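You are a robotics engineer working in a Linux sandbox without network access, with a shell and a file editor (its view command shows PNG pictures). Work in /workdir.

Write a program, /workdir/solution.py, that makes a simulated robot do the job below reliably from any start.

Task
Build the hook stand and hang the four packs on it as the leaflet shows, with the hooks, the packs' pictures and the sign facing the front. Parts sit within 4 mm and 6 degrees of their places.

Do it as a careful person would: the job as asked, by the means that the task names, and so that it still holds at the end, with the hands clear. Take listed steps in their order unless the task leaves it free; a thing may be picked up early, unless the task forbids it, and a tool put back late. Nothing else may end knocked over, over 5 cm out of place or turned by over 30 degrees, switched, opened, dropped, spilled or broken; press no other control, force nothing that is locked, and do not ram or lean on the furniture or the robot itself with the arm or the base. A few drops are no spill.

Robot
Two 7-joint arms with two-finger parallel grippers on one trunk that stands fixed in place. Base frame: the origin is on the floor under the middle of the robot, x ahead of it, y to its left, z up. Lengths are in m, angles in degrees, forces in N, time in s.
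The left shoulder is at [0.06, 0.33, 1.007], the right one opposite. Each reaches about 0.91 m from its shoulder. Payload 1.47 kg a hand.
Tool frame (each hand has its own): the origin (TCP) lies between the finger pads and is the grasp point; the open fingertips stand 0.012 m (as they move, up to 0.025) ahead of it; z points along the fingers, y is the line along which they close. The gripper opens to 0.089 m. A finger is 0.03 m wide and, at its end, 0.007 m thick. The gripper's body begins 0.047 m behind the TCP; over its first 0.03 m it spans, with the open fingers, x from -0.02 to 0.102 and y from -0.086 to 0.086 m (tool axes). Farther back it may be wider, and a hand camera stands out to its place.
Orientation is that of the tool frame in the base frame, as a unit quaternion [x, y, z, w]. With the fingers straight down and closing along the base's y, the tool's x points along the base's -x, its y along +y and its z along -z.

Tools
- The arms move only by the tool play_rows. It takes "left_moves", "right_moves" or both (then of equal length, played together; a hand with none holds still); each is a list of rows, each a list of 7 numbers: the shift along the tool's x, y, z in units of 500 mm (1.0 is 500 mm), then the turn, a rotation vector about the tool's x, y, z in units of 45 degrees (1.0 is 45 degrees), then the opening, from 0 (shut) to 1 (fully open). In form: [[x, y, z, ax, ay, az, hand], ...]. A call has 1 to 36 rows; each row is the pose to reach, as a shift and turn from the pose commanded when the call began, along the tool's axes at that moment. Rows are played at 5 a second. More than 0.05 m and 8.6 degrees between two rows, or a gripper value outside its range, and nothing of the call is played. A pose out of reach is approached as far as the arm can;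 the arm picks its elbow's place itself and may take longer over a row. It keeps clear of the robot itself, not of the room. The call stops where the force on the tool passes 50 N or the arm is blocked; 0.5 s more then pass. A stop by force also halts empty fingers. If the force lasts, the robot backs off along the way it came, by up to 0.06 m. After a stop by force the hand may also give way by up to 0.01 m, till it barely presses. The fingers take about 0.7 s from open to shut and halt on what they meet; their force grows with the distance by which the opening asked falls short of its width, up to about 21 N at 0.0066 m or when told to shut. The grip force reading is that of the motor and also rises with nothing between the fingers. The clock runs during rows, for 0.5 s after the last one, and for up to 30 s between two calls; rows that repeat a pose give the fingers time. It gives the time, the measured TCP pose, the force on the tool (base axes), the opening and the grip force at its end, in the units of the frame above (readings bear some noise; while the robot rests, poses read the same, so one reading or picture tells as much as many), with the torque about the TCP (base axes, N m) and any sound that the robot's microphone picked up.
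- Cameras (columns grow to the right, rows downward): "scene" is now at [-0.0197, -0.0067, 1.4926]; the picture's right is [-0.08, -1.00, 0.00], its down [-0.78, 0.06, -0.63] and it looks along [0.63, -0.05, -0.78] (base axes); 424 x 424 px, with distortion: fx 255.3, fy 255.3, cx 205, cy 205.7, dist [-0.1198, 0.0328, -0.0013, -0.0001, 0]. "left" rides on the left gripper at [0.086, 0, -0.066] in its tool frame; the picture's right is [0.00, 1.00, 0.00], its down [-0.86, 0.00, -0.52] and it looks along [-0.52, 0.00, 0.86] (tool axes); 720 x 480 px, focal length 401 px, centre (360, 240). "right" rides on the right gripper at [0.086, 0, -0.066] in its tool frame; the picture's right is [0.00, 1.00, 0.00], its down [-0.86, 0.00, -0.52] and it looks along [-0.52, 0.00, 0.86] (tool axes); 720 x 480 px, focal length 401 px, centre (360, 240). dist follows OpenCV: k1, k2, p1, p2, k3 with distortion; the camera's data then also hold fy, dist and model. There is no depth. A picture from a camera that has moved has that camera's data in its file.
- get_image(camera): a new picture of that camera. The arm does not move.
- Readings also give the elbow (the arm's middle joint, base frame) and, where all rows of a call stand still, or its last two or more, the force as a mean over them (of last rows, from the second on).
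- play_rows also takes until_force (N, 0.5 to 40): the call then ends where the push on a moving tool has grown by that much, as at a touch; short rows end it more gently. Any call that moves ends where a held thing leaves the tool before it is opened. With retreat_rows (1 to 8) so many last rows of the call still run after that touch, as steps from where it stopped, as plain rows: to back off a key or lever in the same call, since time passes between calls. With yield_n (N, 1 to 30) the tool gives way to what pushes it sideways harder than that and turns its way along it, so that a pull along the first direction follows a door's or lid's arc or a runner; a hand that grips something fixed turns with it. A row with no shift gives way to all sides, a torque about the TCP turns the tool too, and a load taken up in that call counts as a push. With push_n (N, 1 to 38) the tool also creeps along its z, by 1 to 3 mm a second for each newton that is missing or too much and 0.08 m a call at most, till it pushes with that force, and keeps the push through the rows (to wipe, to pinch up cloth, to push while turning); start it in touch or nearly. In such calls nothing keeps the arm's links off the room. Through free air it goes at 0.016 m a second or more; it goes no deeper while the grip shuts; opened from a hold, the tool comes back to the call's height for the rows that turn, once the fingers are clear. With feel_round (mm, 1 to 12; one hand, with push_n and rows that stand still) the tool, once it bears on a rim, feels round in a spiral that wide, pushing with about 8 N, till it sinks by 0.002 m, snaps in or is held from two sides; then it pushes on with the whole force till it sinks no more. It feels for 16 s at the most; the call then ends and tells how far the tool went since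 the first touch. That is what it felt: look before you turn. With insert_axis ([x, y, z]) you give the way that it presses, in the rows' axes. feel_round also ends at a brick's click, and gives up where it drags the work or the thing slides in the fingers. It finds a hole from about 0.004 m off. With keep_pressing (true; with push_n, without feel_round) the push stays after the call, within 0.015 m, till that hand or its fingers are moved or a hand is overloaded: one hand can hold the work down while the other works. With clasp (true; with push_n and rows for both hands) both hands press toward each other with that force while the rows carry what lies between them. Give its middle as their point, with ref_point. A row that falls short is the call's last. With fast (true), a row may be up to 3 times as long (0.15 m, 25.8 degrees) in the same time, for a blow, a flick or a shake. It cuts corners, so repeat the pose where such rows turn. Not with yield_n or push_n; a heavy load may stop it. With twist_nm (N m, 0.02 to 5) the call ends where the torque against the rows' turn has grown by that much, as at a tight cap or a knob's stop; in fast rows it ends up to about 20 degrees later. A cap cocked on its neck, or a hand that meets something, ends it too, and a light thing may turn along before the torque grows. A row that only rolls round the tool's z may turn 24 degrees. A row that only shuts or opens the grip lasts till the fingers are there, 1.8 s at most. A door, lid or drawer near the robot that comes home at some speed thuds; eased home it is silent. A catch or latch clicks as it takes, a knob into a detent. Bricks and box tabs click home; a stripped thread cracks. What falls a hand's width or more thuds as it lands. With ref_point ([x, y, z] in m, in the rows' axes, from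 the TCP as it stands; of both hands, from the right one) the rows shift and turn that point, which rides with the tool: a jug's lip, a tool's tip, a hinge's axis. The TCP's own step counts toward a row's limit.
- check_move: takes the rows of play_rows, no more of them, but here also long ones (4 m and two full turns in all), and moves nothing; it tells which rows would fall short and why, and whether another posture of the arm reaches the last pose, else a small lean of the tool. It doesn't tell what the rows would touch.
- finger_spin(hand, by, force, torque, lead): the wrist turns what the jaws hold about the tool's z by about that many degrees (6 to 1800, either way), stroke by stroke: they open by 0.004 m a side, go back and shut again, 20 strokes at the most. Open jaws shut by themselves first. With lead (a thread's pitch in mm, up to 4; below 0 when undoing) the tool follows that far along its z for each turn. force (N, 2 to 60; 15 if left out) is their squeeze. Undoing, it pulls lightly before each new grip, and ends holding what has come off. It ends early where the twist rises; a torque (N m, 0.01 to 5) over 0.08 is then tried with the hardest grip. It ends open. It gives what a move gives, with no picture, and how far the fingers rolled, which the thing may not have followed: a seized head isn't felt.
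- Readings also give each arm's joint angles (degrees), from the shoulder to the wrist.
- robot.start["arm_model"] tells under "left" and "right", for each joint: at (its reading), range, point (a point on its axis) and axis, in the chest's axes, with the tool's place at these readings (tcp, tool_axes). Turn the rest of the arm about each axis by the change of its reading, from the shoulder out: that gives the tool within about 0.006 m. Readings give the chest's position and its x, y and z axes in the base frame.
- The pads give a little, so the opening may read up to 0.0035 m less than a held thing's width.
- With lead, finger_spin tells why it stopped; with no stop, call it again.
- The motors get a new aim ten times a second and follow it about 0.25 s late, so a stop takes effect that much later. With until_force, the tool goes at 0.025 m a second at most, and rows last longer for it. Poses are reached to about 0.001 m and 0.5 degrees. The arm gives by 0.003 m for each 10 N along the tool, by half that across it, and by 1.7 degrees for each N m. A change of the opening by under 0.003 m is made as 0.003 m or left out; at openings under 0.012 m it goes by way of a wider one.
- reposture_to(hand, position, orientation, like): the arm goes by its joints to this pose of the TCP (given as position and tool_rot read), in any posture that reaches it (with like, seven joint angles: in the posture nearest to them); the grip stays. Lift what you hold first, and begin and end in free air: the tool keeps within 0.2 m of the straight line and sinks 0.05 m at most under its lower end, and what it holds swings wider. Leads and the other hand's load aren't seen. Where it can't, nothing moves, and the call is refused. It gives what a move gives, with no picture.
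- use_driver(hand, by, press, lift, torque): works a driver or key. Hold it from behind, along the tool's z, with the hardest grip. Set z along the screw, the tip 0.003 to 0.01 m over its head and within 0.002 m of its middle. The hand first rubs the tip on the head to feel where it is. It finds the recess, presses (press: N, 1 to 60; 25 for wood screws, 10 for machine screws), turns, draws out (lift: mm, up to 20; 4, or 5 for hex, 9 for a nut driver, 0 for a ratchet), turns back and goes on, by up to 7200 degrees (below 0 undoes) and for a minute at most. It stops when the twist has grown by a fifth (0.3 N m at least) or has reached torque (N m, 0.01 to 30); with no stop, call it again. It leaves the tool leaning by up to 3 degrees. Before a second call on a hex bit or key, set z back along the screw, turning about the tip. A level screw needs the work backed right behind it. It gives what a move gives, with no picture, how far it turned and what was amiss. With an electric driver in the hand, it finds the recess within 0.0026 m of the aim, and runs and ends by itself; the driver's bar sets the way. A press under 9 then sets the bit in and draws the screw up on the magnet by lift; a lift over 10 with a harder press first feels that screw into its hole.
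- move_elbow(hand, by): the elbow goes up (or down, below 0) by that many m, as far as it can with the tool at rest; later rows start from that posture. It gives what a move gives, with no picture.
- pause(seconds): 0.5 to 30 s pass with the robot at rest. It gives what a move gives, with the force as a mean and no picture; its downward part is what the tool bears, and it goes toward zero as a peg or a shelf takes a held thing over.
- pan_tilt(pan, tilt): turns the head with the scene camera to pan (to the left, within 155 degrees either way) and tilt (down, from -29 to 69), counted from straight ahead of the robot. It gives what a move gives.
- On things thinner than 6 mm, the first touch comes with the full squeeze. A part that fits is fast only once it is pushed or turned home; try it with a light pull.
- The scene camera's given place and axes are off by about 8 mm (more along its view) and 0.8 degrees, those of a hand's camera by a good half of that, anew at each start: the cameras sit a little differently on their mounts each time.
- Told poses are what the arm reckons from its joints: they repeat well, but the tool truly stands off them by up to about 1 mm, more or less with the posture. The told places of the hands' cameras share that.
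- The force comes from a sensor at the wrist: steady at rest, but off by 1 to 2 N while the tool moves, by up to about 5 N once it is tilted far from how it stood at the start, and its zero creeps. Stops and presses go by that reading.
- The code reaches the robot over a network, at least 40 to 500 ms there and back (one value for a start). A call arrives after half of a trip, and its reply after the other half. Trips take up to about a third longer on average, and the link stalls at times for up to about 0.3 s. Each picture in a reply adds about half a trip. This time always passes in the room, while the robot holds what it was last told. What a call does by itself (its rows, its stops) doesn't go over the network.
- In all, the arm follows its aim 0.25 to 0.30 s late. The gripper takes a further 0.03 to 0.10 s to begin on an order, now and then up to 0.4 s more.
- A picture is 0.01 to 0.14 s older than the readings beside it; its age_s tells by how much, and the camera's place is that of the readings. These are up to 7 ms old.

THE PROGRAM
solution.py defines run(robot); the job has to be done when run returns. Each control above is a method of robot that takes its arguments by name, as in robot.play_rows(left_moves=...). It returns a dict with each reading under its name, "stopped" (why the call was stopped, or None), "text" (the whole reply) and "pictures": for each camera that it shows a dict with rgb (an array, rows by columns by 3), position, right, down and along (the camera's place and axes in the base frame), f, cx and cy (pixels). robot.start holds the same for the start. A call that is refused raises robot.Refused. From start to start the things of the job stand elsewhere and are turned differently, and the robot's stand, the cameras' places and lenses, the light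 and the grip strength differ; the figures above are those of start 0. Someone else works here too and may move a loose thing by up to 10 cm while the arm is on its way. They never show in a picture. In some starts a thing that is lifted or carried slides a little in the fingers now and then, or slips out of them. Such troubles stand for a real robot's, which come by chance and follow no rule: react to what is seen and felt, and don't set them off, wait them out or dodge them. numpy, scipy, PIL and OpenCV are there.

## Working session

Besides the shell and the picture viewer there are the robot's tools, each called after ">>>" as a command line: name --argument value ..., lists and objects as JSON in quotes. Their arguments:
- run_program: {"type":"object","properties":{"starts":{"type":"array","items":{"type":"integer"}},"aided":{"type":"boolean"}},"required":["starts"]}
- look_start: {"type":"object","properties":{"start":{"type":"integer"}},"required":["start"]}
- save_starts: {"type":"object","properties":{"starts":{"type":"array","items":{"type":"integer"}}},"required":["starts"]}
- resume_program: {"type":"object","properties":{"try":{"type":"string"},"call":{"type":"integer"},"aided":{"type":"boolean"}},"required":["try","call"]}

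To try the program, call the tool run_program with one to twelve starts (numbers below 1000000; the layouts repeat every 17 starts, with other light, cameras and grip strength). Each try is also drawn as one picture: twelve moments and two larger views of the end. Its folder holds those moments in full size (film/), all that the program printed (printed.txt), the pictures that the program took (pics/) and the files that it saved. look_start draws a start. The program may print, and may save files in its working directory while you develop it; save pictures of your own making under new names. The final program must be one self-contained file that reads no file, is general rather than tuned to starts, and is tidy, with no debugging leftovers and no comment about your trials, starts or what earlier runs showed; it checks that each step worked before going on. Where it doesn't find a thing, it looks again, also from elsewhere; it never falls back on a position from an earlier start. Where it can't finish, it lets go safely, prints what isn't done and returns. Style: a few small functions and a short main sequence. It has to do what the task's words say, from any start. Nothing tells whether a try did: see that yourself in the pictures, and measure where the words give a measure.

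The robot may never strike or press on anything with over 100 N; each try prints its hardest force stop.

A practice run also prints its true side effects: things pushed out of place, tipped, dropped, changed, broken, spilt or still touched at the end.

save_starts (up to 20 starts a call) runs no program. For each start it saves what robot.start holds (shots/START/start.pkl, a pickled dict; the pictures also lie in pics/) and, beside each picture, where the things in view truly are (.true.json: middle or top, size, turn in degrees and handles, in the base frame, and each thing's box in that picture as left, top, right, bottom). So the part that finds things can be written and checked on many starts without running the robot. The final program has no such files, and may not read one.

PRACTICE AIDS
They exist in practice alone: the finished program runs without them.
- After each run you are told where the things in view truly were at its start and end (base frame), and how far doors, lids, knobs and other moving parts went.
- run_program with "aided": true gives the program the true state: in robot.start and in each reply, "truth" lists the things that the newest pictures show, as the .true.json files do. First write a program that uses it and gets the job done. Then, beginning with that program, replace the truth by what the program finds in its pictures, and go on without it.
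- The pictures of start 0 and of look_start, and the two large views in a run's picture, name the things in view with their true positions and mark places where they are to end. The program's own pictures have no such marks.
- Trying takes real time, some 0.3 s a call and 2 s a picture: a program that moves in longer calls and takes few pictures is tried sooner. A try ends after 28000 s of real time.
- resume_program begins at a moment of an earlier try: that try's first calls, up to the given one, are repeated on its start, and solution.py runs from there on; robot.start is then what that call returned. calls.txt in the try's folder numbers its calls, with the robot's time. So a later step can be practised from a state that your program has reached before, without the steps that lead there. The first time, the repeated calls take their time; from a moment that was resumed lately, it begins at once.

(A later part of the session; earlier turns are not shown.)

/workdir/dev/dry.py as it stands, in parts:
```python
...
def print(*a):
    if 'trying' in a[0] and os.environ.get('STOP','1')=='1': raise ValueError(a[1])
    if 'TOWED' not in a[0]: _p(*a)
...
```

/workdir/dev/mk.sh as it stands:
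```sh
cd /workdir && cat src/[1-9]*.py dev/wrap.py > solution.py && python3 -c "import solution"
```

```bash
cd /workdir && sh dev/mk.sh && cat dev/dry.py dev/off.py dev/ov.py
```

```text
import pickle,sys,time,glob,os
exec(''.join(open(f).read() for f in sorted(glob.glob('/workdir/src/[1-9]*.py'))))
np.set_printoptions(suppress=True,precision=0,linewidth=200)
N={'base':'stand base','board':'parts board','cross bar':'cross bar','sign':'offer sign','red pack':'hair tie pack','green pack':'dental floss pack','yellow pack':'plaster pack','purple pack':'lip balm pack','leaflet':'leaflet'}
def truth(i):
    if i<9:
        T={t['name']:t for r in pickle.load(open(f'/workdir/runs/007_start{i}/survey.pkl','rb')) for t in r['truth']}
    else:
        d=[d for d in sorted(glob.glob(f'/workdir/runs/*_start{i}')) if glob.glob(d+'/v0*.pkl')][0]
        T={t['name']:t for f in sorted(glob.glob(d+'/v*.pkl'))[:10] for t in pickle.load(open(f,'rb'))['truth']}
    return {k:shift(*T[v]['centre'][:2],TABLE)@turn('z',T[v]['yaw']) for k,v in N.items()}
class R: Refused=ValueError
LOG=[]
def swing(s,q): s.joints=q; s.tool=s.aim=s.forward(q)[0]; LOG.append('.')
Arm.swing=swing
def play(goals,**o):
    for a,g in goals.items():
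        q=a.solve(g[-1],a.joints)
        if q is None: LOG.append('UNREACH')
        else: a.joints=q
        a.tool=a.aim=g[-1]; a.width=max(a.opening,W[0])
    return True
W=[0]
Arm.look=lambda s,p:type('V',(),dict(camera=s.tool@s.mount))
refit=lambda *a,**k:True; search=lambda *a,**k:1; six=terr=lambda *a:''
_reach=reach_for
def reach_for(b,a,p,g):
    W[0]=g.width; T=p.pose@g.entry; LOG.append(' %s:%s%.0f'%(p.name.split()[0][:4],a.side[0],np.degrees(np.arccos(min(-T[2,2],1))))+('@%.0f'%(g.tool[0,3]*1000) if p.shape in(BAR,SIGN) else '')); _reach(b,a,p,g)
def survey(b):
    B[:]=[b]
    for p in b.parts: p.pose=TR.get(p.name)
    for p,T in zip(b.posts+b.hooks,[shift(x,.06,.012) for x in(.045,-.045)]+[shift(x,-.015,.05)@turn('x',2) for x in(.072,.024,-.024,-.072)]): p.pose,p.support=b.board.pose@T,b.board
    B.append(outer_reaches(b))
read_leaflet=lambda b:[b.packs[k] for k in(0,2,1,3)]
B=[]; _p=print
def print(*a):
    if 'trying' in a[0] and os.environ.get('STOP','1')=='1': raise ValueError(a[1])
    if 'TOWED' not in a[0]: _p(*a)
def draw(b,i):
    im=np.full((300,560,3),235,'u1'); L=b.leaflet.pose[:3,3]; px=lambda P:np.int32(np.c_[280-(P[:,1]-L[1])*400,290-(P[:,0]-.3)*400])
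    cv2.polylines(im,[px(np.array([(L[0]-.61,L[1]-.7),(L[0]-.61,L[1]+.7)])),px(np.array([(L[0],L[1]-.31),(L[0]-.12,L[1]-.31),(L[0]-.12,L[1]+.31),(L[0],L[1]+.31)]))],False,(0,0,0))
    for a in b.arms: cv2.circle(im,tuple(map(int,px(a.points[:1])[0])),int(.68*400),(200,200,200))
    C=dict(base=(160,130,0),board=(70,130,200),cross=(0,0,0),sign=(0,180,255),red=(0,0,255),green=(0,160,0),yellow=(0,220,220),purple=(200,0,140),post=(90,90,90),hook=(90,90,90))
    for p in b.parts[:-1]:
        c=C[p.name.split()[0]]
        for u in px(apply(p.world,p.shape.skin)): cv2.circle(im,tuple(map(int,u)),1,c,-1)
    for p in b.parts[:8]: cv2.polylines(im,[cv2.convexHull(px(apply(TR[p.name],p.shape.skin)))],True,C[p.name.split()[0]])
    cv2.putText(im,str(i),(5,20),0,.7,(0,0,0),2); cv2.imwrite(f'/workdir/tmp/dry{i}.png',im)
if __name__=='__main__':
  for i in map(int,sys.argv[1:]):
    r=R(); r.start=pickle.load(open(f'/workdir/shots/{i}/start.pkl','rb')); TR=truth(i); t=time.time(); LOG.clear()
    try: run(r)
    except Exception as e: LOG.append(' FAIL '+repr(e))
    _p(i,''.join(LOG),'%.0fs'%(time.time()-t),'remote %.3f'%remoteness(B[1],B[0].base.pose),flush=True)
    draw(B[0],i)
import pickle,sys,time,re,glob
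sys.path.insert(0,'/workdir')
import solution as S
from solution import *
class R: pass
def state(run,n):
    d=glob.glob(f'/workdir/runs/{run}*')[0]; i=int(re.search(r'start(\d+)',d).group(1))
    r=R(); r.start=pickle.load(open(f'/workdir/shots/{i%17}/start.pkl','rb')); b=Bench(r)
    return b,view(b,run,n)
def view(b,run,n,poses=True):
    d=glob.glob(f'/workdir/runs/{run}*')[0]
    D=pickle.load(open(f'{d}/v{n:03d}.pkl','rb')); A={a.side:a for a in b.arms}; P={p.name:p for p in b.parts}
    a=A[D['side']]; a.width,a.mount,a.told_mount,a.grey=D['width'],D['mount'],D['told_mount'],D['grey']
    if poses:
        for name,T,h,s in D['parts']: P[name].pose,P[name].holder,P[name].support=T,A.get(h),P.get(s)
    v=View(a,D['picture'],b.parts); a.tool=a.aim=v.tool; v.n=n; S.TRUTH[:]=D['truth']; q=a.solve(a.tool)
    if q is not None: a.joints=q
    return v
import cv2,sys,glob,numpy as np,os
# usage: run n[:cx,cy] ...   (crop centre in 720x480 upright coords -> 2x crop)
if os.path.exists('/workdir/tmp/a.png'): os.remove('/workdir/tmp/a.png')
d=glob.glob(f'/workdir/runs/{sys.argv[1]}*')[0]; T=[]
for a in sys.argv[2:]:
    n,*c=a.split(':'); im=cv2.imread(f'{d}/ov{int(n):03d}.jpg')
    if c: x,y=[int(v)*2 for v in c[0].split(',')]; im=cv2.copyMakeBorder(im,200,200,300,300,0)[y:y+400,x:x+600]
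    else: im=cv2.resize(im,(600,400),interpolation=cv2.INTER_AREA)
    im=im.copy(); cv2.putText(im,n,(5,390),0,.6,(0,0,255),2); T.append(im)
w=min(len(T),2 if len(T)<=4 else 3)
while len(T)%w: T.append(T[0]*0)
cv2.imwrite('/workdir/tmp/a.png',np.vstack([np.hstack(T[i:i+w]) for i in range(0,len(T),w)]))
```

>>> run_program --starts '[9,1]' --aided true

```text
start 9: the program ran to its end; ended at 585 s after 313 calls; force stops 0; side effects: none; picture: runs/014_start9/film.png
truly, at the start (base frame, m): stand base middle [0.533, -0.011, 0.765], turned 89.0 degrees; stand post middle [0.562, 0.37, 0.853], turned -109.0 degrees; stand post middle [0.533, 0.284, 0.853], turned -109.0 degrees; cross bar middle [0.774, 0.11, 0.753], turned -66.0 degrees; display hook middle [0.47, 0.429, 0.78], turned -109.0 degrees; display hook middle [0.455, 0.384, 0.78], turned -109.0 degrees; display hook middle [0.44, 0.338, 0.78], turned -109.0 degrees; display hook middle [0.424, 0.293, 0.78], turned -109.0 degrees; hair tie pack middle [0.589, -0.242, 0.788], turned 57.0 degrees; dental floss pack middle [0.674, -0.252, 0.788], turned -48.0 degrees; plaster pack middle [0.42, -0.134, 0.788], turned -21.0 degrees; lip balm pack middle [0.684, -0.191, 0.788], turned -99.0 degrees; offer sign middle [0.366, 0.058, 0.769], turned -88.0 degrees; parts board middle [0.49, 0.346, 0.765], turned -109.0 degrees
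truly, at the end (base frame, m): stand base middle [0.533, -0.011, 0.765], turned 89.0 degrees; stand post middle [0.501, -0.146, 0.849], turned -91.0 degrees; stand post middle [0.506, 0.124, 0.849], turned -91.0 degrees; cross bar middle [0.504, -0.011, 0.921], turned -91.0 degrees; display hook middle [0.536, 0.086, 0.919], turned 89.0 degrees; display hook middle [0.535, 0.022, 0.919], turned 89.0 degrees; display hook middle [0.533, -0.044, 0.919], turned 89.0 degrees; display hook middle [0.532, -0.112, 0.919], turned 89.0 degrees; hair tie pack middle [0.54, -0.111, 0.874], turned 89.0 degrees; dental floss pack middle [0.542, -0.045, 0.874], turned 89.0 degrees; plaster pack middle [0.42, -0.134, 0.788], turned -21.0 degrees; lip balm pack middle [0.543, 0.086, 0.874], turned 89.0 degrees; offer sign middle [0.366, 0.058, 0.769], turned -88.0 degrees; parts board middle [0.49, 0.346, 0.765], turned -109.0 degrees; leaflet middle [0.933, 0.068, 1.013], turned -89.0 degrees

start 1: the program ran to its end; ended at 664 s after 406 calls; force stops 0; side effects: hk pack0 broken; hk sign is still touched; picture: runs/014_start1/film.png
truly, at the start (base frame, m): stand base middle [0.672, 0.102, 0.765], turned -67.0 degrees; stand post middle [0.629, 0.533, 0.853], turned -68.0 degrees; stand post middle [0.663, 0.45, 0.853], turned -68.0 degrees; cross bar middle [0.516, 0.104, 0.753], turned -94.0 degrees; display hook middle [0.522, 0.519, 0.78], turned -68.0 degrees; display hook middle [0.54, 0.474, 0.78], turned -68.0 degrees; display hook middle [0.558, 0.43, 0.78], turned -68.0 degrees; display hook middle [0.576, 0.385, 0.78], turned -68.0 degrees; hair tie pack middle [0.527, -0.164, 0.788], turned -85.0 degrees; dental floss pack middle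 [0.744, -0.161, 0.788], turned -128.0 degrees; plaster pack middle [0.627, -0.137, 0.788], turned 34.0 degrees; lip balm pack middle [0.644, -0.292, 0.788], turned -47.0 degrees; offer sign middle [0.457, 0.033, 0.769], turned 91.0 degrees; parts board middle [0.591, 0.469, 0.765], turned -68.0 degrees
truly, at the end (base frame, m): stand base middle [0.62, 0.151, 0.765], turned -54.0 degrees; stand post middle [0.563, 0.278, 0.849], turned -54.0 degrees; cross bar middle [0.643, 0.168, 0.921], turned -54.0 degrees; hair tie pack middle [0.555, 0.225, 0.874], turned -53.0 degrees; dental floss pack middle [0.594, 0.172, 0.874], turned -53.0 degrees; plaster pack middle [0.634, 0.119, 0.874], turned -54.0 degrees; offer sign middle [0.457, 0.033, 0.819], turned 91.0 degrees
```

```bash
cd /workdir && grep -v '^ *$' runs/014_start9/printed.txt | cut -c1-190 | awk '/PLAN .* pack/{p=1} p' | head -90
```

```text
#232 PLAN red pack right w 40 at [-0.  -0.  81.9] tilt 0 cam [-0. -1. -0.] cost 0.0 cpu 43
  v237 fit red pack moved [ 0.   0.5 -0.3][-0.  -0.  -0.5] agree 0.93 err [-0.2  1.   0.3] yaw -0.4 tilt 0.0/0 
  #239 play_rows right {'until_force': 5} f [0.4 0.5 0.5] w 54.0 T [-7.  4.  1.]  
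  #241 play_rows right {'until_force': 10} f [ 0.1  0.2 -0.2] w 38.9 T [-4.  1.  0.]  
  v243 fit red pack* moved [ 0.5  0.6 -0.1][-0.2 -0.2  0. ] agree 0.88 err [-0.4  1.4 -1. ] yaw -0.2 tilt 0.4/0 
  v247 fit red pack* moved [ 0.  -0.1  0.1][ 0. -0. -0.] agree 0.88 err [-0.8  0.5 -0.6] yaw 0.3 tilt 0.3/0 
  v247 fit hook 1 moved [-0. -0.  0.][ 0. -0. -0.] agree 0.08 err [-0.1  0.9  0.7] yaw 0.2 tilt 2.7/3 UNSEEN
  #248 play_rows right {'until_force': 10} f [0.7 0.  0.6] w 38.9 T [-1.  9.  0.]  
  v250 fit red pack* moved [-0.3  0.1 -0.1][-0.   0.1 -0. ] agree 0.77 err [-1.1  0.5 -1.1] yaw 0.3 tilt 0.1/0 
  v250 fit hook 1 moved [-0. -0.  0.][ 0. -0. -0.] agree 0.16 err [-0.1  0.9  0.7] yaw 0.2 tilt 2.7/3 UNSEEN
  #252 play_rows right {'until_force': 5} f [0.4 0.2 0.1] w 38.9 T [-3.  5.  1.]  
  v254 fit red pack* moved [-0.1  0.1 -0.1][-0.1  0.1 -0. ] agree 0.65 err [-1.2  0.2 -0.5] yaw 0.3 tilt 0.2/0 
  misfit red pack 0.9 [ 0.4  0.2 -0.6]
  v258 fit red pack moved [-0.4 -2.5 -0.3][-0.9  0.2 -0.3] agree 0.88 err [-0.5 -0.   0.2] yaw -0.0 tilt 1.1/1 
#258 PLAN green pack right w 40 at [-0.  -0.  81.9] tilt -0 cam [-0. -1. -0.] cost 0.0 cpu 45
  v263 fit green pack moved [ 0.  -0.2 -0.4][ 0.  -0.  -0.3] agree 0.98 err [ 0.8 -0.   0.2] yaw 0.0 tilt 0.1/0 
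  #265 play_rows right {'until_force': 5} f [0.6 0.2 0.4] w 54.0 T [-4.  7. -1.]  
  #267 play_rows right {'until_force': 10} f [0.2 0.1 0.1] w 39.2 T [ 0.  2. -1.]  
  v269 fit green pack* moved [ 0.   0.9 -0.4][-0.4  0.  -0. ] agree 0.86 err [ 1.   0.5 -0.9] yaw -0.0 tilt 0.3/0 
  v274 fit green pack* moved [ 0.3 -0.1  0.2][-0.  -0.1  0. ] agree 0.90 err [-1.2  1.4 -0.9] yaw -0.0 tilt 0.4/0 
  v274 fit hook 2 moved [0. 0. 0.][-0.  0.  0.] agree 0.04 err [-0.  -0.7  1.6] yaw -0.5 tilt 2.5/3 UNSEEN
  #275 play_rows right {'until_force': 10} f [0.5 0.  0.7] w 39.2 T [-1.  6. -1.]  
  v277 fit green pack* moved [ 0.1 -0.1  0.1][ 0.1 -0.   0. ] agree 0.90 err [-1.4  1.  -1. ] yaw -0.0 tilt 0.3/0 
  v277 fit hook 2 moved [0. 0. 0.][-0.  0.  0.] agree 0.16 err [-0.  -0.7  1.6] yaw -0.5 tilt 2.5/3 UNSEEN
  #279 play_rows right {'until_force': 5} f [0.4 0.2 0. ] w 39.2 T [-3.  5. -1.]  
  v281 fit green pack* moved [ 0.  -0.   0.2][ 0.3  0.  -0. ] agree 0.83 err [-0.9  0.6 -0.8] yaw -0.1 tilt 0.2/0 
  misfit green pack 1.2 [ 0.6 -0.9  0.2]
  v285 fit green pack moved [ 0.2 -0.6 -0.2][ 0.  -0.3  0.2] agree 0.56 err [-0.2  0.5  2. ] yaw 0.1 tilt 0.5/1 
#285 PLAN purple pack right w 40 at [-0.  -0.  81.9] tilt 0 cam [-0.  1.  0.] cost 0.0 cpu 47
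  v290 fit purple pack moved [-0.1 -0.  -0.1][-0.  -0.  -0.1] agree 0.98 err [0.4 0.1 0.9] yaw 0.2 tilt 0.0/0 
  #292 play_rows right {'until_force': 5} f [0.6 0.2 0.7] w 54.0 T [-4.  7. -2.]  
  #294 play_rows right {'until_force': 10} f [0.4 0.  0.1] w 39.2 T [ 0.  4. -2.]  
  v296 fit purple pack* moved [-0.1 -0.8 -0.1][-0.3  0.   0. ] agree 0.84 err [0.4 1.1 0.1] yaw 0.4 tilt 0.2/0 
  v300 fit purple pack* moved [ 0.3 -0.1 -0.4][ 0.2 -0.1 -0. ] agree 0.79 err [ 0.1 -0.2  0.2] yaw 0.2 tilt 0.2/0 
  v300 fit hook 4 moved [0.4 0.2 0. ][-0.1 -0.   0.4] agree 0.86 err [-0.5  0.3  2.7] yaw 0.2 tilt 2.6/4 
  #301 play_rows right {'until_force': 10} f [0.7 0.  0.4] w 39.2 T [ 0.  9. -2.]  
  v303 fit purple pack* moved [ 0.1 -0.1  0. ][-0. -0. -0.] agree 0.68 err [ 0.4  0.1 -0.6] yaw 0.2 tilt 0.2/0 
  v303 fit hook 4 moved [ 0.4 -0.2 -0.5][ 0.2  0.2 -0.4] agree 0.83 err [-0.3  0.5  2.1] yaw -0.2 tilt 2.7/4 
  #305 play_rows right {'until_force': 5} f [ 0.4 -0.1  0.1] w 39.2 T [ 2.  4. -1.]  
  v307 fit purple pack* moved [-0.2  0.1 -0.1][ 0.2  0.1 -0. ] agree 0.80 err [ 0.9  0.3 -0.6] yaw 0.2 tilt 0.3/0 
  misfit purple pack 0.3 [-0.1  0.3 -0.1]
  v311 fit purple pack moved [0. 0. 0.][ 0. -0. -0.] agree 0.36 err [-0.1  0.3  2.4] yaw 0.2 tilt 0.3/0 UNSEEN
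trying again: the purple pack did not stay in its place
Traceback (most recent call last):
  File "solution.py", line 1231, in run
    try: _run(spy)
         ~~~~^^^^^
  File "solution.py", line 1135, in run
    build(bench, packs, [on_hook(bench, hook) for hook in bench.hooks])
    ~~~~~^^^^^^^^^^^^^^^^^^^^^^^^^^^^^^^^^^^^^^^^^^^^^^^^^^^^^^^^^^^^^^
  File "solution.py", line 1124, in build
    place(bench, part, todo.pop(part))
    ~~~~~^^^^^^^^^^^^^^^^^^^^^^^^^^^^^
  File "solution.py", line 974, in place
    return carry(bench, part, plan)
  File "solution.py", line 936, in carry
    put(bench, plan.arm, part, plan.grasp, plan.seat, plan.twin)
    ~~~^^^^^^^^^^^^^^^^^^^^^^^^^^^^^^^^^^^^^^^^^^^^^^^^^^^^^^^^^
  File "solution.py", line 925, in put
    raise Trouble(f'the {part.name} did not stay in its place')
<run_path>.Trouble: the purple pack did not stay in its place
RESULT BAD post -1,-1,0/0/0 post -1,-1,0/0/0 bar -1,-1,0/0/3 hook -2,0,-1/0/5 hook 0,0,-1/0/5 hook 0,-1,-1/0/5 hook -2,-1,-1/0/5 pack -1,-1,-2/0/0 pack -1,-2,-2/0/1 pack -158,119,-88/-110/0 
END calls 311 real 533 cpu 53
```

```bash
cd /workdir && grep -v '^ *$' runs/014_start1/printed.txt | cut -c1-190 | awk 'NR<14{print} /PLAN .* pack/{p=1} p' | head -110
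```

```text
TOWCOST 16.56 0.86
TOW [(-0.135, array([613.6, 152.7]), -53)] ['cross bar']
#32 PLAN cross bar left w 8 at [-68.9   0.   29.5] tilt -10 cam [-1.   0.  -0.2] cost 0.2 cpu 22
  v37 fit cross bar moved [ 0.3 -0.3  0.1][ 0.  0. -0.] agree 0.70 err [-0.2  0.3  0.6] yaw 0.0 tilt 0.0/0 
  #39 play_rows left {'until_force': 5} f [ 0.  -0.1  0.1] w 21.6 T [ 4. -1. -1.]  
  #41 play_rows left {'until_force': 10} f [-0.1  0.  -0.9] w 8.1 T [ 9. -3. -1.]  
  v43 fit cross bar* moved [-0.1 -0.1  0.6][ 0.1 -0.2  0.1] agree 0.90 err [-0.2  0.7  0.6] yaw 0.0 tilt 0.3/0 
  v48 fit cross bar* moved [ 0. -0.  0.][ 0. -0. -0.] agree 0.78 err [-0.3  0.1  0.4] yaw -0.1 tilt 0.3/0 
  #49 play_rows left {'until_force': 10} f [-0.1 -0.1 -0.8] w 8.1 T [9. 2. 0.]  
  v51 fit cross bar* moved [-0.   0.2 -0. ][0.  0.1 0.1] agree 0.78 err [-0.7  0.5  0.8] yaw -0.1 tilt 0.2/0 
  #53 play_rows left {'until_force': 5} f [-1.4  0.   3.2] w 8.1 T [ 5. -1.  0.]  
  v55 fit cross bar* moved [-0.   0.1 -0. ][0.  0.1 0.1] agree 0.87 err [-0.1  0.4  0.8] yaw -0.0 tilt 0.1/0 
  misfit cross bar 1.3 [-0.1 -0.   1.1]
#273 PLAN red pack left w 40 at [-0.  -1.7 81.7] tilt 10 cam [-0.   1.   0.2] cost 0.0 cpu 39
  v278 fit red pack moved [ 0.5 -0.7 -0.1][-0.   0.  -0.1] agree 0.93 err [-0.1  0.6  0.8] yaw 0.6 tilt 0.0/0 
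  #280 play_rows left {'until_force': 5} f [-0.3 -0.1  0.5] w 54.0 T [ 0. -5.  0.]  
  #282 play_rows left {'until_force': 10} f [-0.2 -0.3  0.2] w 35.6 T [ 3. -3. -1.]  
  v284 fit red pack* moved [ 0.  -0.1 -0.2][-0.2 -0.  -0. ] agree 0.62 err [-0.6  0.3 -0. ] yaw -0.2 tilt 0.3/0 
  v288 fit red pack* moved [0.  0.1 0.3][-0.1  0.  -0. ] agree 0.63 err [-0.7 -0.2  0.5] yaw -0.1 tilt 0.4/0 
  v288 fit hook 1 moved [-0.3 -0.1 -0. ][0.  0.1 0.6] agree 0.87 err [ 0.5 -0.2  0.5] yaw 1.5 tilt 2.7/1 
  #289 play_rows left {'until_force': 10} f [-0.3  0.   0.3] w 35.6 T [-1. -3. -1.]  
  v291 fit red pack* moved [ 0.   0.2 -0.1][ 0.2 -0.   0. ] agree 0.52 err [-0.5 -0.2  0.3] yaw -0.2 tilt 0.2/0 
  v291 fit hook 1 moved [ 0.3  0.3 -0.3][ 0.  -0.1 -0.2] agree 0.88 err [ 0.9 -0.1  0.1] yaw 1.3 tilt 2.8/1 
  #293 play_rows left {'until_force': 5} f [-0.2 -0.3  0.3] w 35.6 T [ 3. -3.  0.]  
  v295 fit red pack* moved [-0.  -0.1  0.2][-0.  0.  0.] agree 0.63 err [-0.7  0.2  0.6] yaw -0.2 tilt 0.2/0 
  misfit red pack 1.2 [-0.3 -1.1  0.1]
  v299 fit red pack moved [ 1.7 -0.6 -0.1][-0.3  0.3  0. ] agree 0.53 err [ 1.1 -1.6  0.5] yaw -0.1 tilt 0.6/1 
#299 PLAN purple pack right w 40 at [-0.  -3.4 81.3] tilt 20 cam [-0.   0.9  0.3] cost 0.0 cpu 41
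  v305 fit purple pack moved [ 1.9 -1.2 -0.1][ 0.  -0.   0.1] agree 0.98 err [ 0.1 -0.   0.4] yaw 0.2 tilt 0.1/0 
  #307 play_rows right {'until_force': 5} f [-0.5  0.1 -0.2] w 54.0 T [  0. -10.  -3.]  
  #309 play_rows right {'until_force': 10} f [-0.8  0.1 -0.5] w 37.3 T [  0. -13.  -4.]  
  v311 fit purple pack* moved [-0.5 -1.1  0.6][-0.9  0.3  0.1] agree 0.76 err [-0.2 -0.4  0.1] yaw 0.2 tilt 1.0/0 
  v315 fit purple pack* moved [-0.4  0.3  0.3][0.1 0.2 0.1] agree 0.73 err [-0.8  0.3  0.2] yaw -0.3 tilt 0.1/1 
  v315 fit hook 4 moved [ 0.3 -0.2  0. ][-0.  -0.   0.4] agree 0.75 err [ 0.  -0.  -0.4] yaw 0.4 tilt 3.0/3 
  #316 play_rows right {'until_force': 10} f [-0.8  0.1 -0.3] w 37.3 T [ -1. -13.  -3.]  
  v318 fit purple pack* moved [-0.2 -0.1  0.3][-0.2  0.1  0. ] agree 0.65 err [-0.7  0.2  0.5] yaw -0.3 tilt 0.3/1 
  v318 fit hook 4 moved [0.1 0.5 0.1][-0.2  0.3 -0.1] agree 0.82 err [ 0.4  0.3 -0.2] yaw 0.3 tilt 2.9/3 
  #320 play_rows right {'until_force': 5} f [-0.7  0.  -0.4] w 37.3 T [  0. -12.  -3.]  
  v322 fit purple pack* moved [-0.2  0.5 -0.2][0.4 0.1 0. ] agree 0.72 err [-0.9  0.8  1. ] yaw -0.3 tilt 0.2/1 
  misfit purple pack 0.6 [-0.2 -0.4 -0.2]
  v326 fit purple pack moved [-0.1 -1.3 -0.1][-0.5  0.1  0.2] agree 0.63 err [-0.7  0.3 -0. ] yaw -0.0 tilt 0.4/1 
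#326 PLAN yellow pack right w 40 at [-0.  -3.4 81.3] tilt 20 cam [-0.   0.9  0.3] cost 0.0 cpu 43
  v331 fit yellow pack moved [ 0.8 -1.4 -0.1][ 0.  -0.   0.2] agree 0.98 err [ 1.2 -0.1  0.9] yaw 0.3 tilt 0.0/0 
  #333 play_rows right {'until_force': 5} f [-1.2  0.   0.1] w 54.3 T [  0. -18.  -6.]  
  #335 play_rows right {'until_force': 10} f [-1.   0.1 -0.4] w 38.1 T [ -1. -15.  -4.]  
  v337 fit yellow pack* moved [-0.4 -0.6 -0.8][ 0.   0.2 -0. ] agree 0.79 err [ 1.  -0.5 -0.8] yaw 0.0 tilt 0.3/0 
  v341 fit yellow pack* moved [ 0.  -0.  -0.3][ 0.1 -0.1 -0. ] agree 0.80 err [-1.3  0.1 -0.6] yaw -0.5 tilt 0.1/1 
  v341 fit hook 3 moved [ 1.1 -0.8  0. ][-0.1 -0.2 -1.2] agree 0.58 err [-0.6  0.8  2. ] yaw -1.3 tilt 2.9/4 
  #342 play_rows right {'until_force': 10} f [-0.8  0.2 -0.1] w 38.1 T [ -2. -13.  -4.]  
  v344 fit yellow pack* moved [ 0.  -0.  -0.1][ 0.  -0.1 -0. ] agree 0.76 err [-1.   0.3 -0.4] yaw -0.5 tilt 0.2/1 
  v344 fit hook 3 moved [ 0.5  0.3 -0.1][ 0.2  0.  -0.4] agree 0.80 err [-0.2  0.7  1.9] yaw -1.7 tilt 3.1/4 
  #346 play_rows right {'until_force': 5} f [-1.   0.1 -0.2] w 38.1 T [ -1. -14.  -4.]  
  v348 fit yellow pack* moved [0.  0.2 0.1][ 0.1 -0.  -0.1] agree 0.72 err [-0.8  0.3 -0.7] yaw -0.5 tilt 0.2/1 
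  misfit yellow pack 0.7 [0.6 0.1 0.1]
  v352 fit yellow pack moved [-0.4 -0.9 -0.1][-0.6 -0.1  0.1] agree 0.69 err [-0.4  0.4  1.2] yaw -0.4 tilt 0.6/1 
#352 PLAN green pack right w 40 at [-0.  -4.9 80.6] tilt 30 cam [-0.   0.9  0.5] cost 0.0 cpu 47
  v357 fit green pack moved [ 0.6  0.1 -0.1][0.  0.  0.4] agree 0.99 err [-0.3  1.1  0.7] yaw -0.1 tilt 0.0/0 
  #359 play_rows right {'until_force': 5} f [-0.6  0.3  0.3] w 54.0 T [-2. -7.  1.]  
  #361 play_rows right {'until_force': 10} f [-0.6  0.1 -0.4] w 38.9 T [ -1. -11.   3.]  
  v363 fit green pack* moved [-0.2 -0.7  0.3][-0.6  0.1  0.1] agree 0.83 err [-1.1  1.6  0.2] yaw 0.2 tilt 0.8/0 
  v368 fit green pack* moved [-0.1  0.8 -0.4][0.7 0.  0.1] agree 0.92 err [-0.7 -0.  -0.3] yaw -0.2 tilt 0.6/1 
  v368 fit hook 2 moved [ 0.4 -0.4 -0.1][-0.   0.  -0.2] agree 0.95 err [ 0.4 -0.3  1.8] yaw 1.3 tilt 2.4/4 
  #369 play_rows right {'until_force': 10} f [-0.7  0.  -0.2] w 38.9 T [  0. -12.  -3.]  
  v371 fit green pack* moved [-0.1 -0.  -0.5][0.  0.1 0.1] agree 0.86 err [-0.3  0.2 -0.6] yaw -0.1 tilt 0.1/0 
  v371 fit hook 2 moved [ 0.1 -0.1 -0.2][ 0.  -0.1  0.1] agree 0.80 err [ 0.4 -0.4  1.6] yaw 1.3 tilt 2.4/4 
  #373 play_rows right {'until_force': 5} f [-0.8  0.2 -0.1] w 38.9 T [ -2. -11.  -4.]  
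  v375 fit green pack* moved [ 0.   0.1 -0.1][ 0.1 -0.   0. ] agree 0.74 err [-0.7  0.5 -0.1] yaw -0.1 tilt 0.1/0 
  misfit green pack 0.6 [-0.4 -0.  -0.2]
  v379 fit green pack moved [ 0.4  0.4 -0.2][ 0.1  0.2 -0.1] agree 0.76 err [-0.1  0.2  1.7] yaw -0.2 tilt 0.2/1 
  v387 fit post 1 moved [ 0.3 -0.1  0.1][-0.1  0.2  0. ] agree 0.55 err [0.2 0.  0.8] yaw 0.0 tilt 0.4/0 
  v393 fit post 2 moved [-0.2 -0.5 -0. ][ 0.  -0.1  0.1] agree 0.69 err [0.1 0.  0.4] yaw 0.6 tilt 0.4/0 
#393 PLAN sign left w 3 at [-1.1  0.  48.4] tilt -10 cam [-1.   0.  -0.2] cost 0.0 cpu 53
  v398 fit sign moved [-0.8 -0.  -0. ][-0.  0. -0.] agree 0.87 err [-0.2 -0.5  0.4] yaw 0.3 tilt 0.0/0 
  #400 play_rows left {'until_force': 5} f [-0.1 -0.2  0.3] w 17.5 T [ 1. -1.  0.]  
  #402 play_rows left {'until_force': 10} f [-0.2 -0.2 -0.3] w 4.1 T [ 1. -2. -1.]  
  v404 fit sign* moved [0. 0. 0.][-0.  0.  0.] agree 0.36 err [0.1 0.1 0.6] yaw 0.3 tilt 0.1/0 UNSEEN
trying again: the sign has slid in the fingers
Traceback (most recent call last):
  File "solution.py", line 1231, in run
    try: _run(spy)
         ~~~~^^^^^
  File "solution.py", line 1136, in run
    build(bench, [bench.sign], [on_pins(bench, 190)])
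    ~~~~~^^^^^^^^^^^^^^^^^^^^^^^^^^^^^^^^^^^^^^^^^^^^
  File "solution.py", line 1124, in build
    place(bench, part, todo.pop(part))
    ~~~~~^^^^^^^^^^^^^^^^^^^^^^^^^^^^^
  File "solution.py", line 974, in place
    return carry(bench, part, plan)
  File "solution.py", line 935, in carry
    take(bench, plan.arm, part, plan.grasp)
    ~~~~^^^^^^^^^^^^^^^^^^^^^^^^^^^^^^^^^^^
  File "solution.py", line 891, in take
    check_load(bench, arm, part, grasp)
    ~~~~~~~~~~^^^^^^^^^^^^^^^^^^^^^^^^^
  File "solution.py", line 868, in check_load
    raise Trouble(f'the {part.name} has slid in the fingers')
<run_path>.Trouble: the sign has slid in the fingers
RESULT BAD post -1,0,0/0/0 post 0,0,0/0/0 bar 0,-1,0/0/2 hook 1,-1,-1/0/5 hook 0,-1,-1/0/5 hook 1,-1,-1/0/5 hook -1,-1,-1/0/5 pack 1,0,-2/1/0 pack 1,0,-2/1/1 pack 1,0,-2/0/0 pack 0,-1,-2/1/1
END calls 404 real 597 cpu 54
```

```bash
cd /workdir && ls runs/014_start1 | grep -v '^ov\|^v[0-9]'; sed -n 280,286p runs/014_start1/calls.txt | cut -c1-300; grep -n 'TOWED\|PLAN base' -A3 runs/014_start1/printed.txt | cut -c1-200; python3 dev/ov.py 014_start1 278 284 299 404
```

```text
calls.txt
film
film.png
pics
printed.txt
solution.py
280 456.5 s play_rows
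281 458.4 s play_rows
282 461.2 s play_rows
283 462.5 s pause
284 462.7 s get_image
285 467.1 s reposture_to
286 469.1 s reposture_to
15:#59 PLAN base left w 25 at [-135.    30.    52.9] tilt -0 cam [-0.  1.  0.] cost 0.0 cpu 24
16-  v64 fit base moved [ 0.5 -0.2 -0.3][-0.  -0.  -0.2] agree 0.69 err [0.1 0.4 0.7] yaw -0.1 tilt 0.1/0 
17-  #66 play_rows left {'until_force': 5} f [0.  0.  0.2] w 39.2 T [ 0. -1.  0.]  
18-  #68 play_rows left {'until_force': 25} f [ 4.1 -6.7  0.3] w 24.3 T [-15.  -3.   1.]  
19:  TOWED off [-0.9  6.7  0.2][-0.   0.   0.1] err [-0.4  0.7  0.2] yaw 0.5 tilt 0.0/0
20-#74 PLAN post 2 left w 10 at [ -0.   -1.2 192.8] tilt 10 cam [-0.   1.   0.2] cost 0.0 cpu 26
21-  v78 fit post 2 moved [ 0.1 -0.2 -0.1][-0.3 -0.  -0.1] agree 0.93 err [-0.2  0.7  0.4] yaw 0.0 tilt 0.3/0 
22-  #80 play_rows left {'until_force': 5} f [0.2 0.1 0.2] w 24.0 T [-2.  3.  0.]  
```

View /workdir/tmp/a.png

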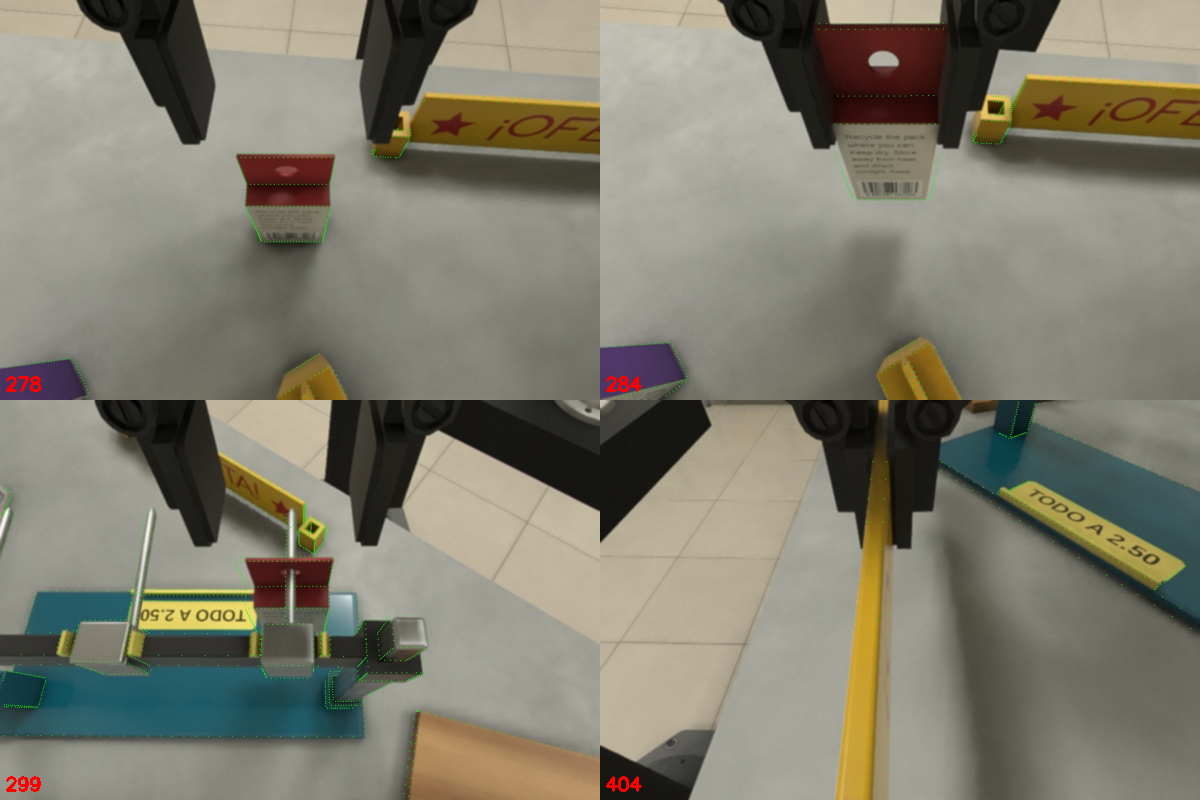

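```bash
cd /workdir && cat > solution.py <<'E'
import numpy as np
def run(robot):
    for w in (41,40,39.5,39,38.5,38,37.5,37,36.5,36):
        r=robot.play_rows(left_moves=[[0,0,0,0,0,0,w/88.8]]*3)
        r2=robot.pause(seconds=2)
        print(w,'%.1f'%(r['left_grip_width']*1000),r['left_grasp_force'],'%.1f'%(r2['left_grip_width']*1000),r2['left_grasp_force'],r2['left_wrist_force'])
        r=robot.play_rows(left_moves=[[0,0,0,0,0,0,54/88.8]]*3)
    print(r['left_grip_width'],r['left_grasp_force'])
E
```

```text
(no output)
```

>>> resume_program --try "014_start1" --call 280

```text
start 1: the program ran to its end; ended at 518 s after 30 calls; force stops 0; side effects: none; picture: runs/015_start1/film.png
truly, at the start (base frame, m): stand base middle [0.672, 0.102, 0.765], turned -67.0 degrees; stand post middle [0.629, 0.533, 0.853], turned -68.0 degrees; stand post middle [0.663, 0.45, 0.853], turned -68.0 degrees; cross bar middle [0.516, 0.104, 0.753], turned -94.0 degrees; display hook middle [0.522, 0.519, 0.78], turned -68.0 degrees; display hook middle [0.54, 0.474, 0.78], turned -68.0 degrees; display hook middle [0.558, 0.43, 0.78], turned -68.0 degrees; display hook middle [0.576, 0.385, 0.78], turned -68.0 degrees; hair tie pack middle [0.527, -0.164, 0.788], turned -85.0 degrees; dental floss pack middle [0.744, -0.161, 0.788], turned -128.0 degrees; plaster pack middle [0.627, -0.137, 0.788], turned 34.0 degrees; lip balm pack middle [0.644, -0.292, 0.788], turned -47.0 degrees; offer sign middle [0.457, 0.033, 0.769], turned 91.0 degrees; parts board middle [0.591, 0.469, 0.765], turned -68.0 degrees
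truly, at the end (base frame, m): stand base middle [0.62, 0.151, 0.765], turned -54.0 degrees; stand post middle [0.564, 0.278, 0.849], turned -54.0 degrees; stand post middle [0.724, 0.061, 0.849], turned -144.0 degrees; cross bar middle [0.644, 0.169, 0.921], turned -54.0 degrees; display hook middle [0.678, 0.071, 0.92], turned -54.0 degrees; display hook middle [0.64, 0.123, 0.92], turned -54.0 degrees; display hook middle [0.6, 0.177, 0.92], turned -54.0 degrees; display hook middle [0.561, 0.23, 0.92], turned -54.0 degrees; hair tie pack middle [0.527, -0.163, 0.788], turned -84.0 degrees; plaster pack middle [0.627, -0.137, 0.788], turned 34.0 degrees; lip balm pack middle [0.644, -0.292, 0.788], turned -47.0 degrees; offer sign middle [0.457, 0.033, 0.769], turned 91.0 degrees
41 40.8 0.1 40.8 0.0 [-0.2, -0.1, 0.5]
40 40.0 0.1 40.0 0.0 [-0.3, -0.1, 0.3]
39.5 40.0 0.1 40.0 0.1 [-0.4, -0.2, 0.5]
39 39.7 2.3 39.7 1.8 [-0.2, -0.1, 0.5]
38.5 39.7 2.5 39.7 3.2 [-0.4, -0.1, 0.5]
38 39.7 4.4 39.7 5.0 [-0.3, -0.2, 0.6]
37.5 39.7 5.7 39.7 5.6 [-0.2, -0.1, 0.7]
37 39.7 5.3 39.7 5.8 [-0.2, -0.2, 0.5]
36.5 39.7 7.9 39.7 7.6 [-0.4, -0.4, 0.6]
36 39.2 10.3 39.2 10.6 [-0.4, -0.2, 0.7]
0.0537 0.0
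```

```bash
cd /workdir && python3 dev/ov.py 014_start1 398 398:330,300 404:330,200 404:320,400; cp tmp/a.png tmp/b.png; python3 dev/ov.py 014_start9 307 311 250 254
```

```text
(no output)
```

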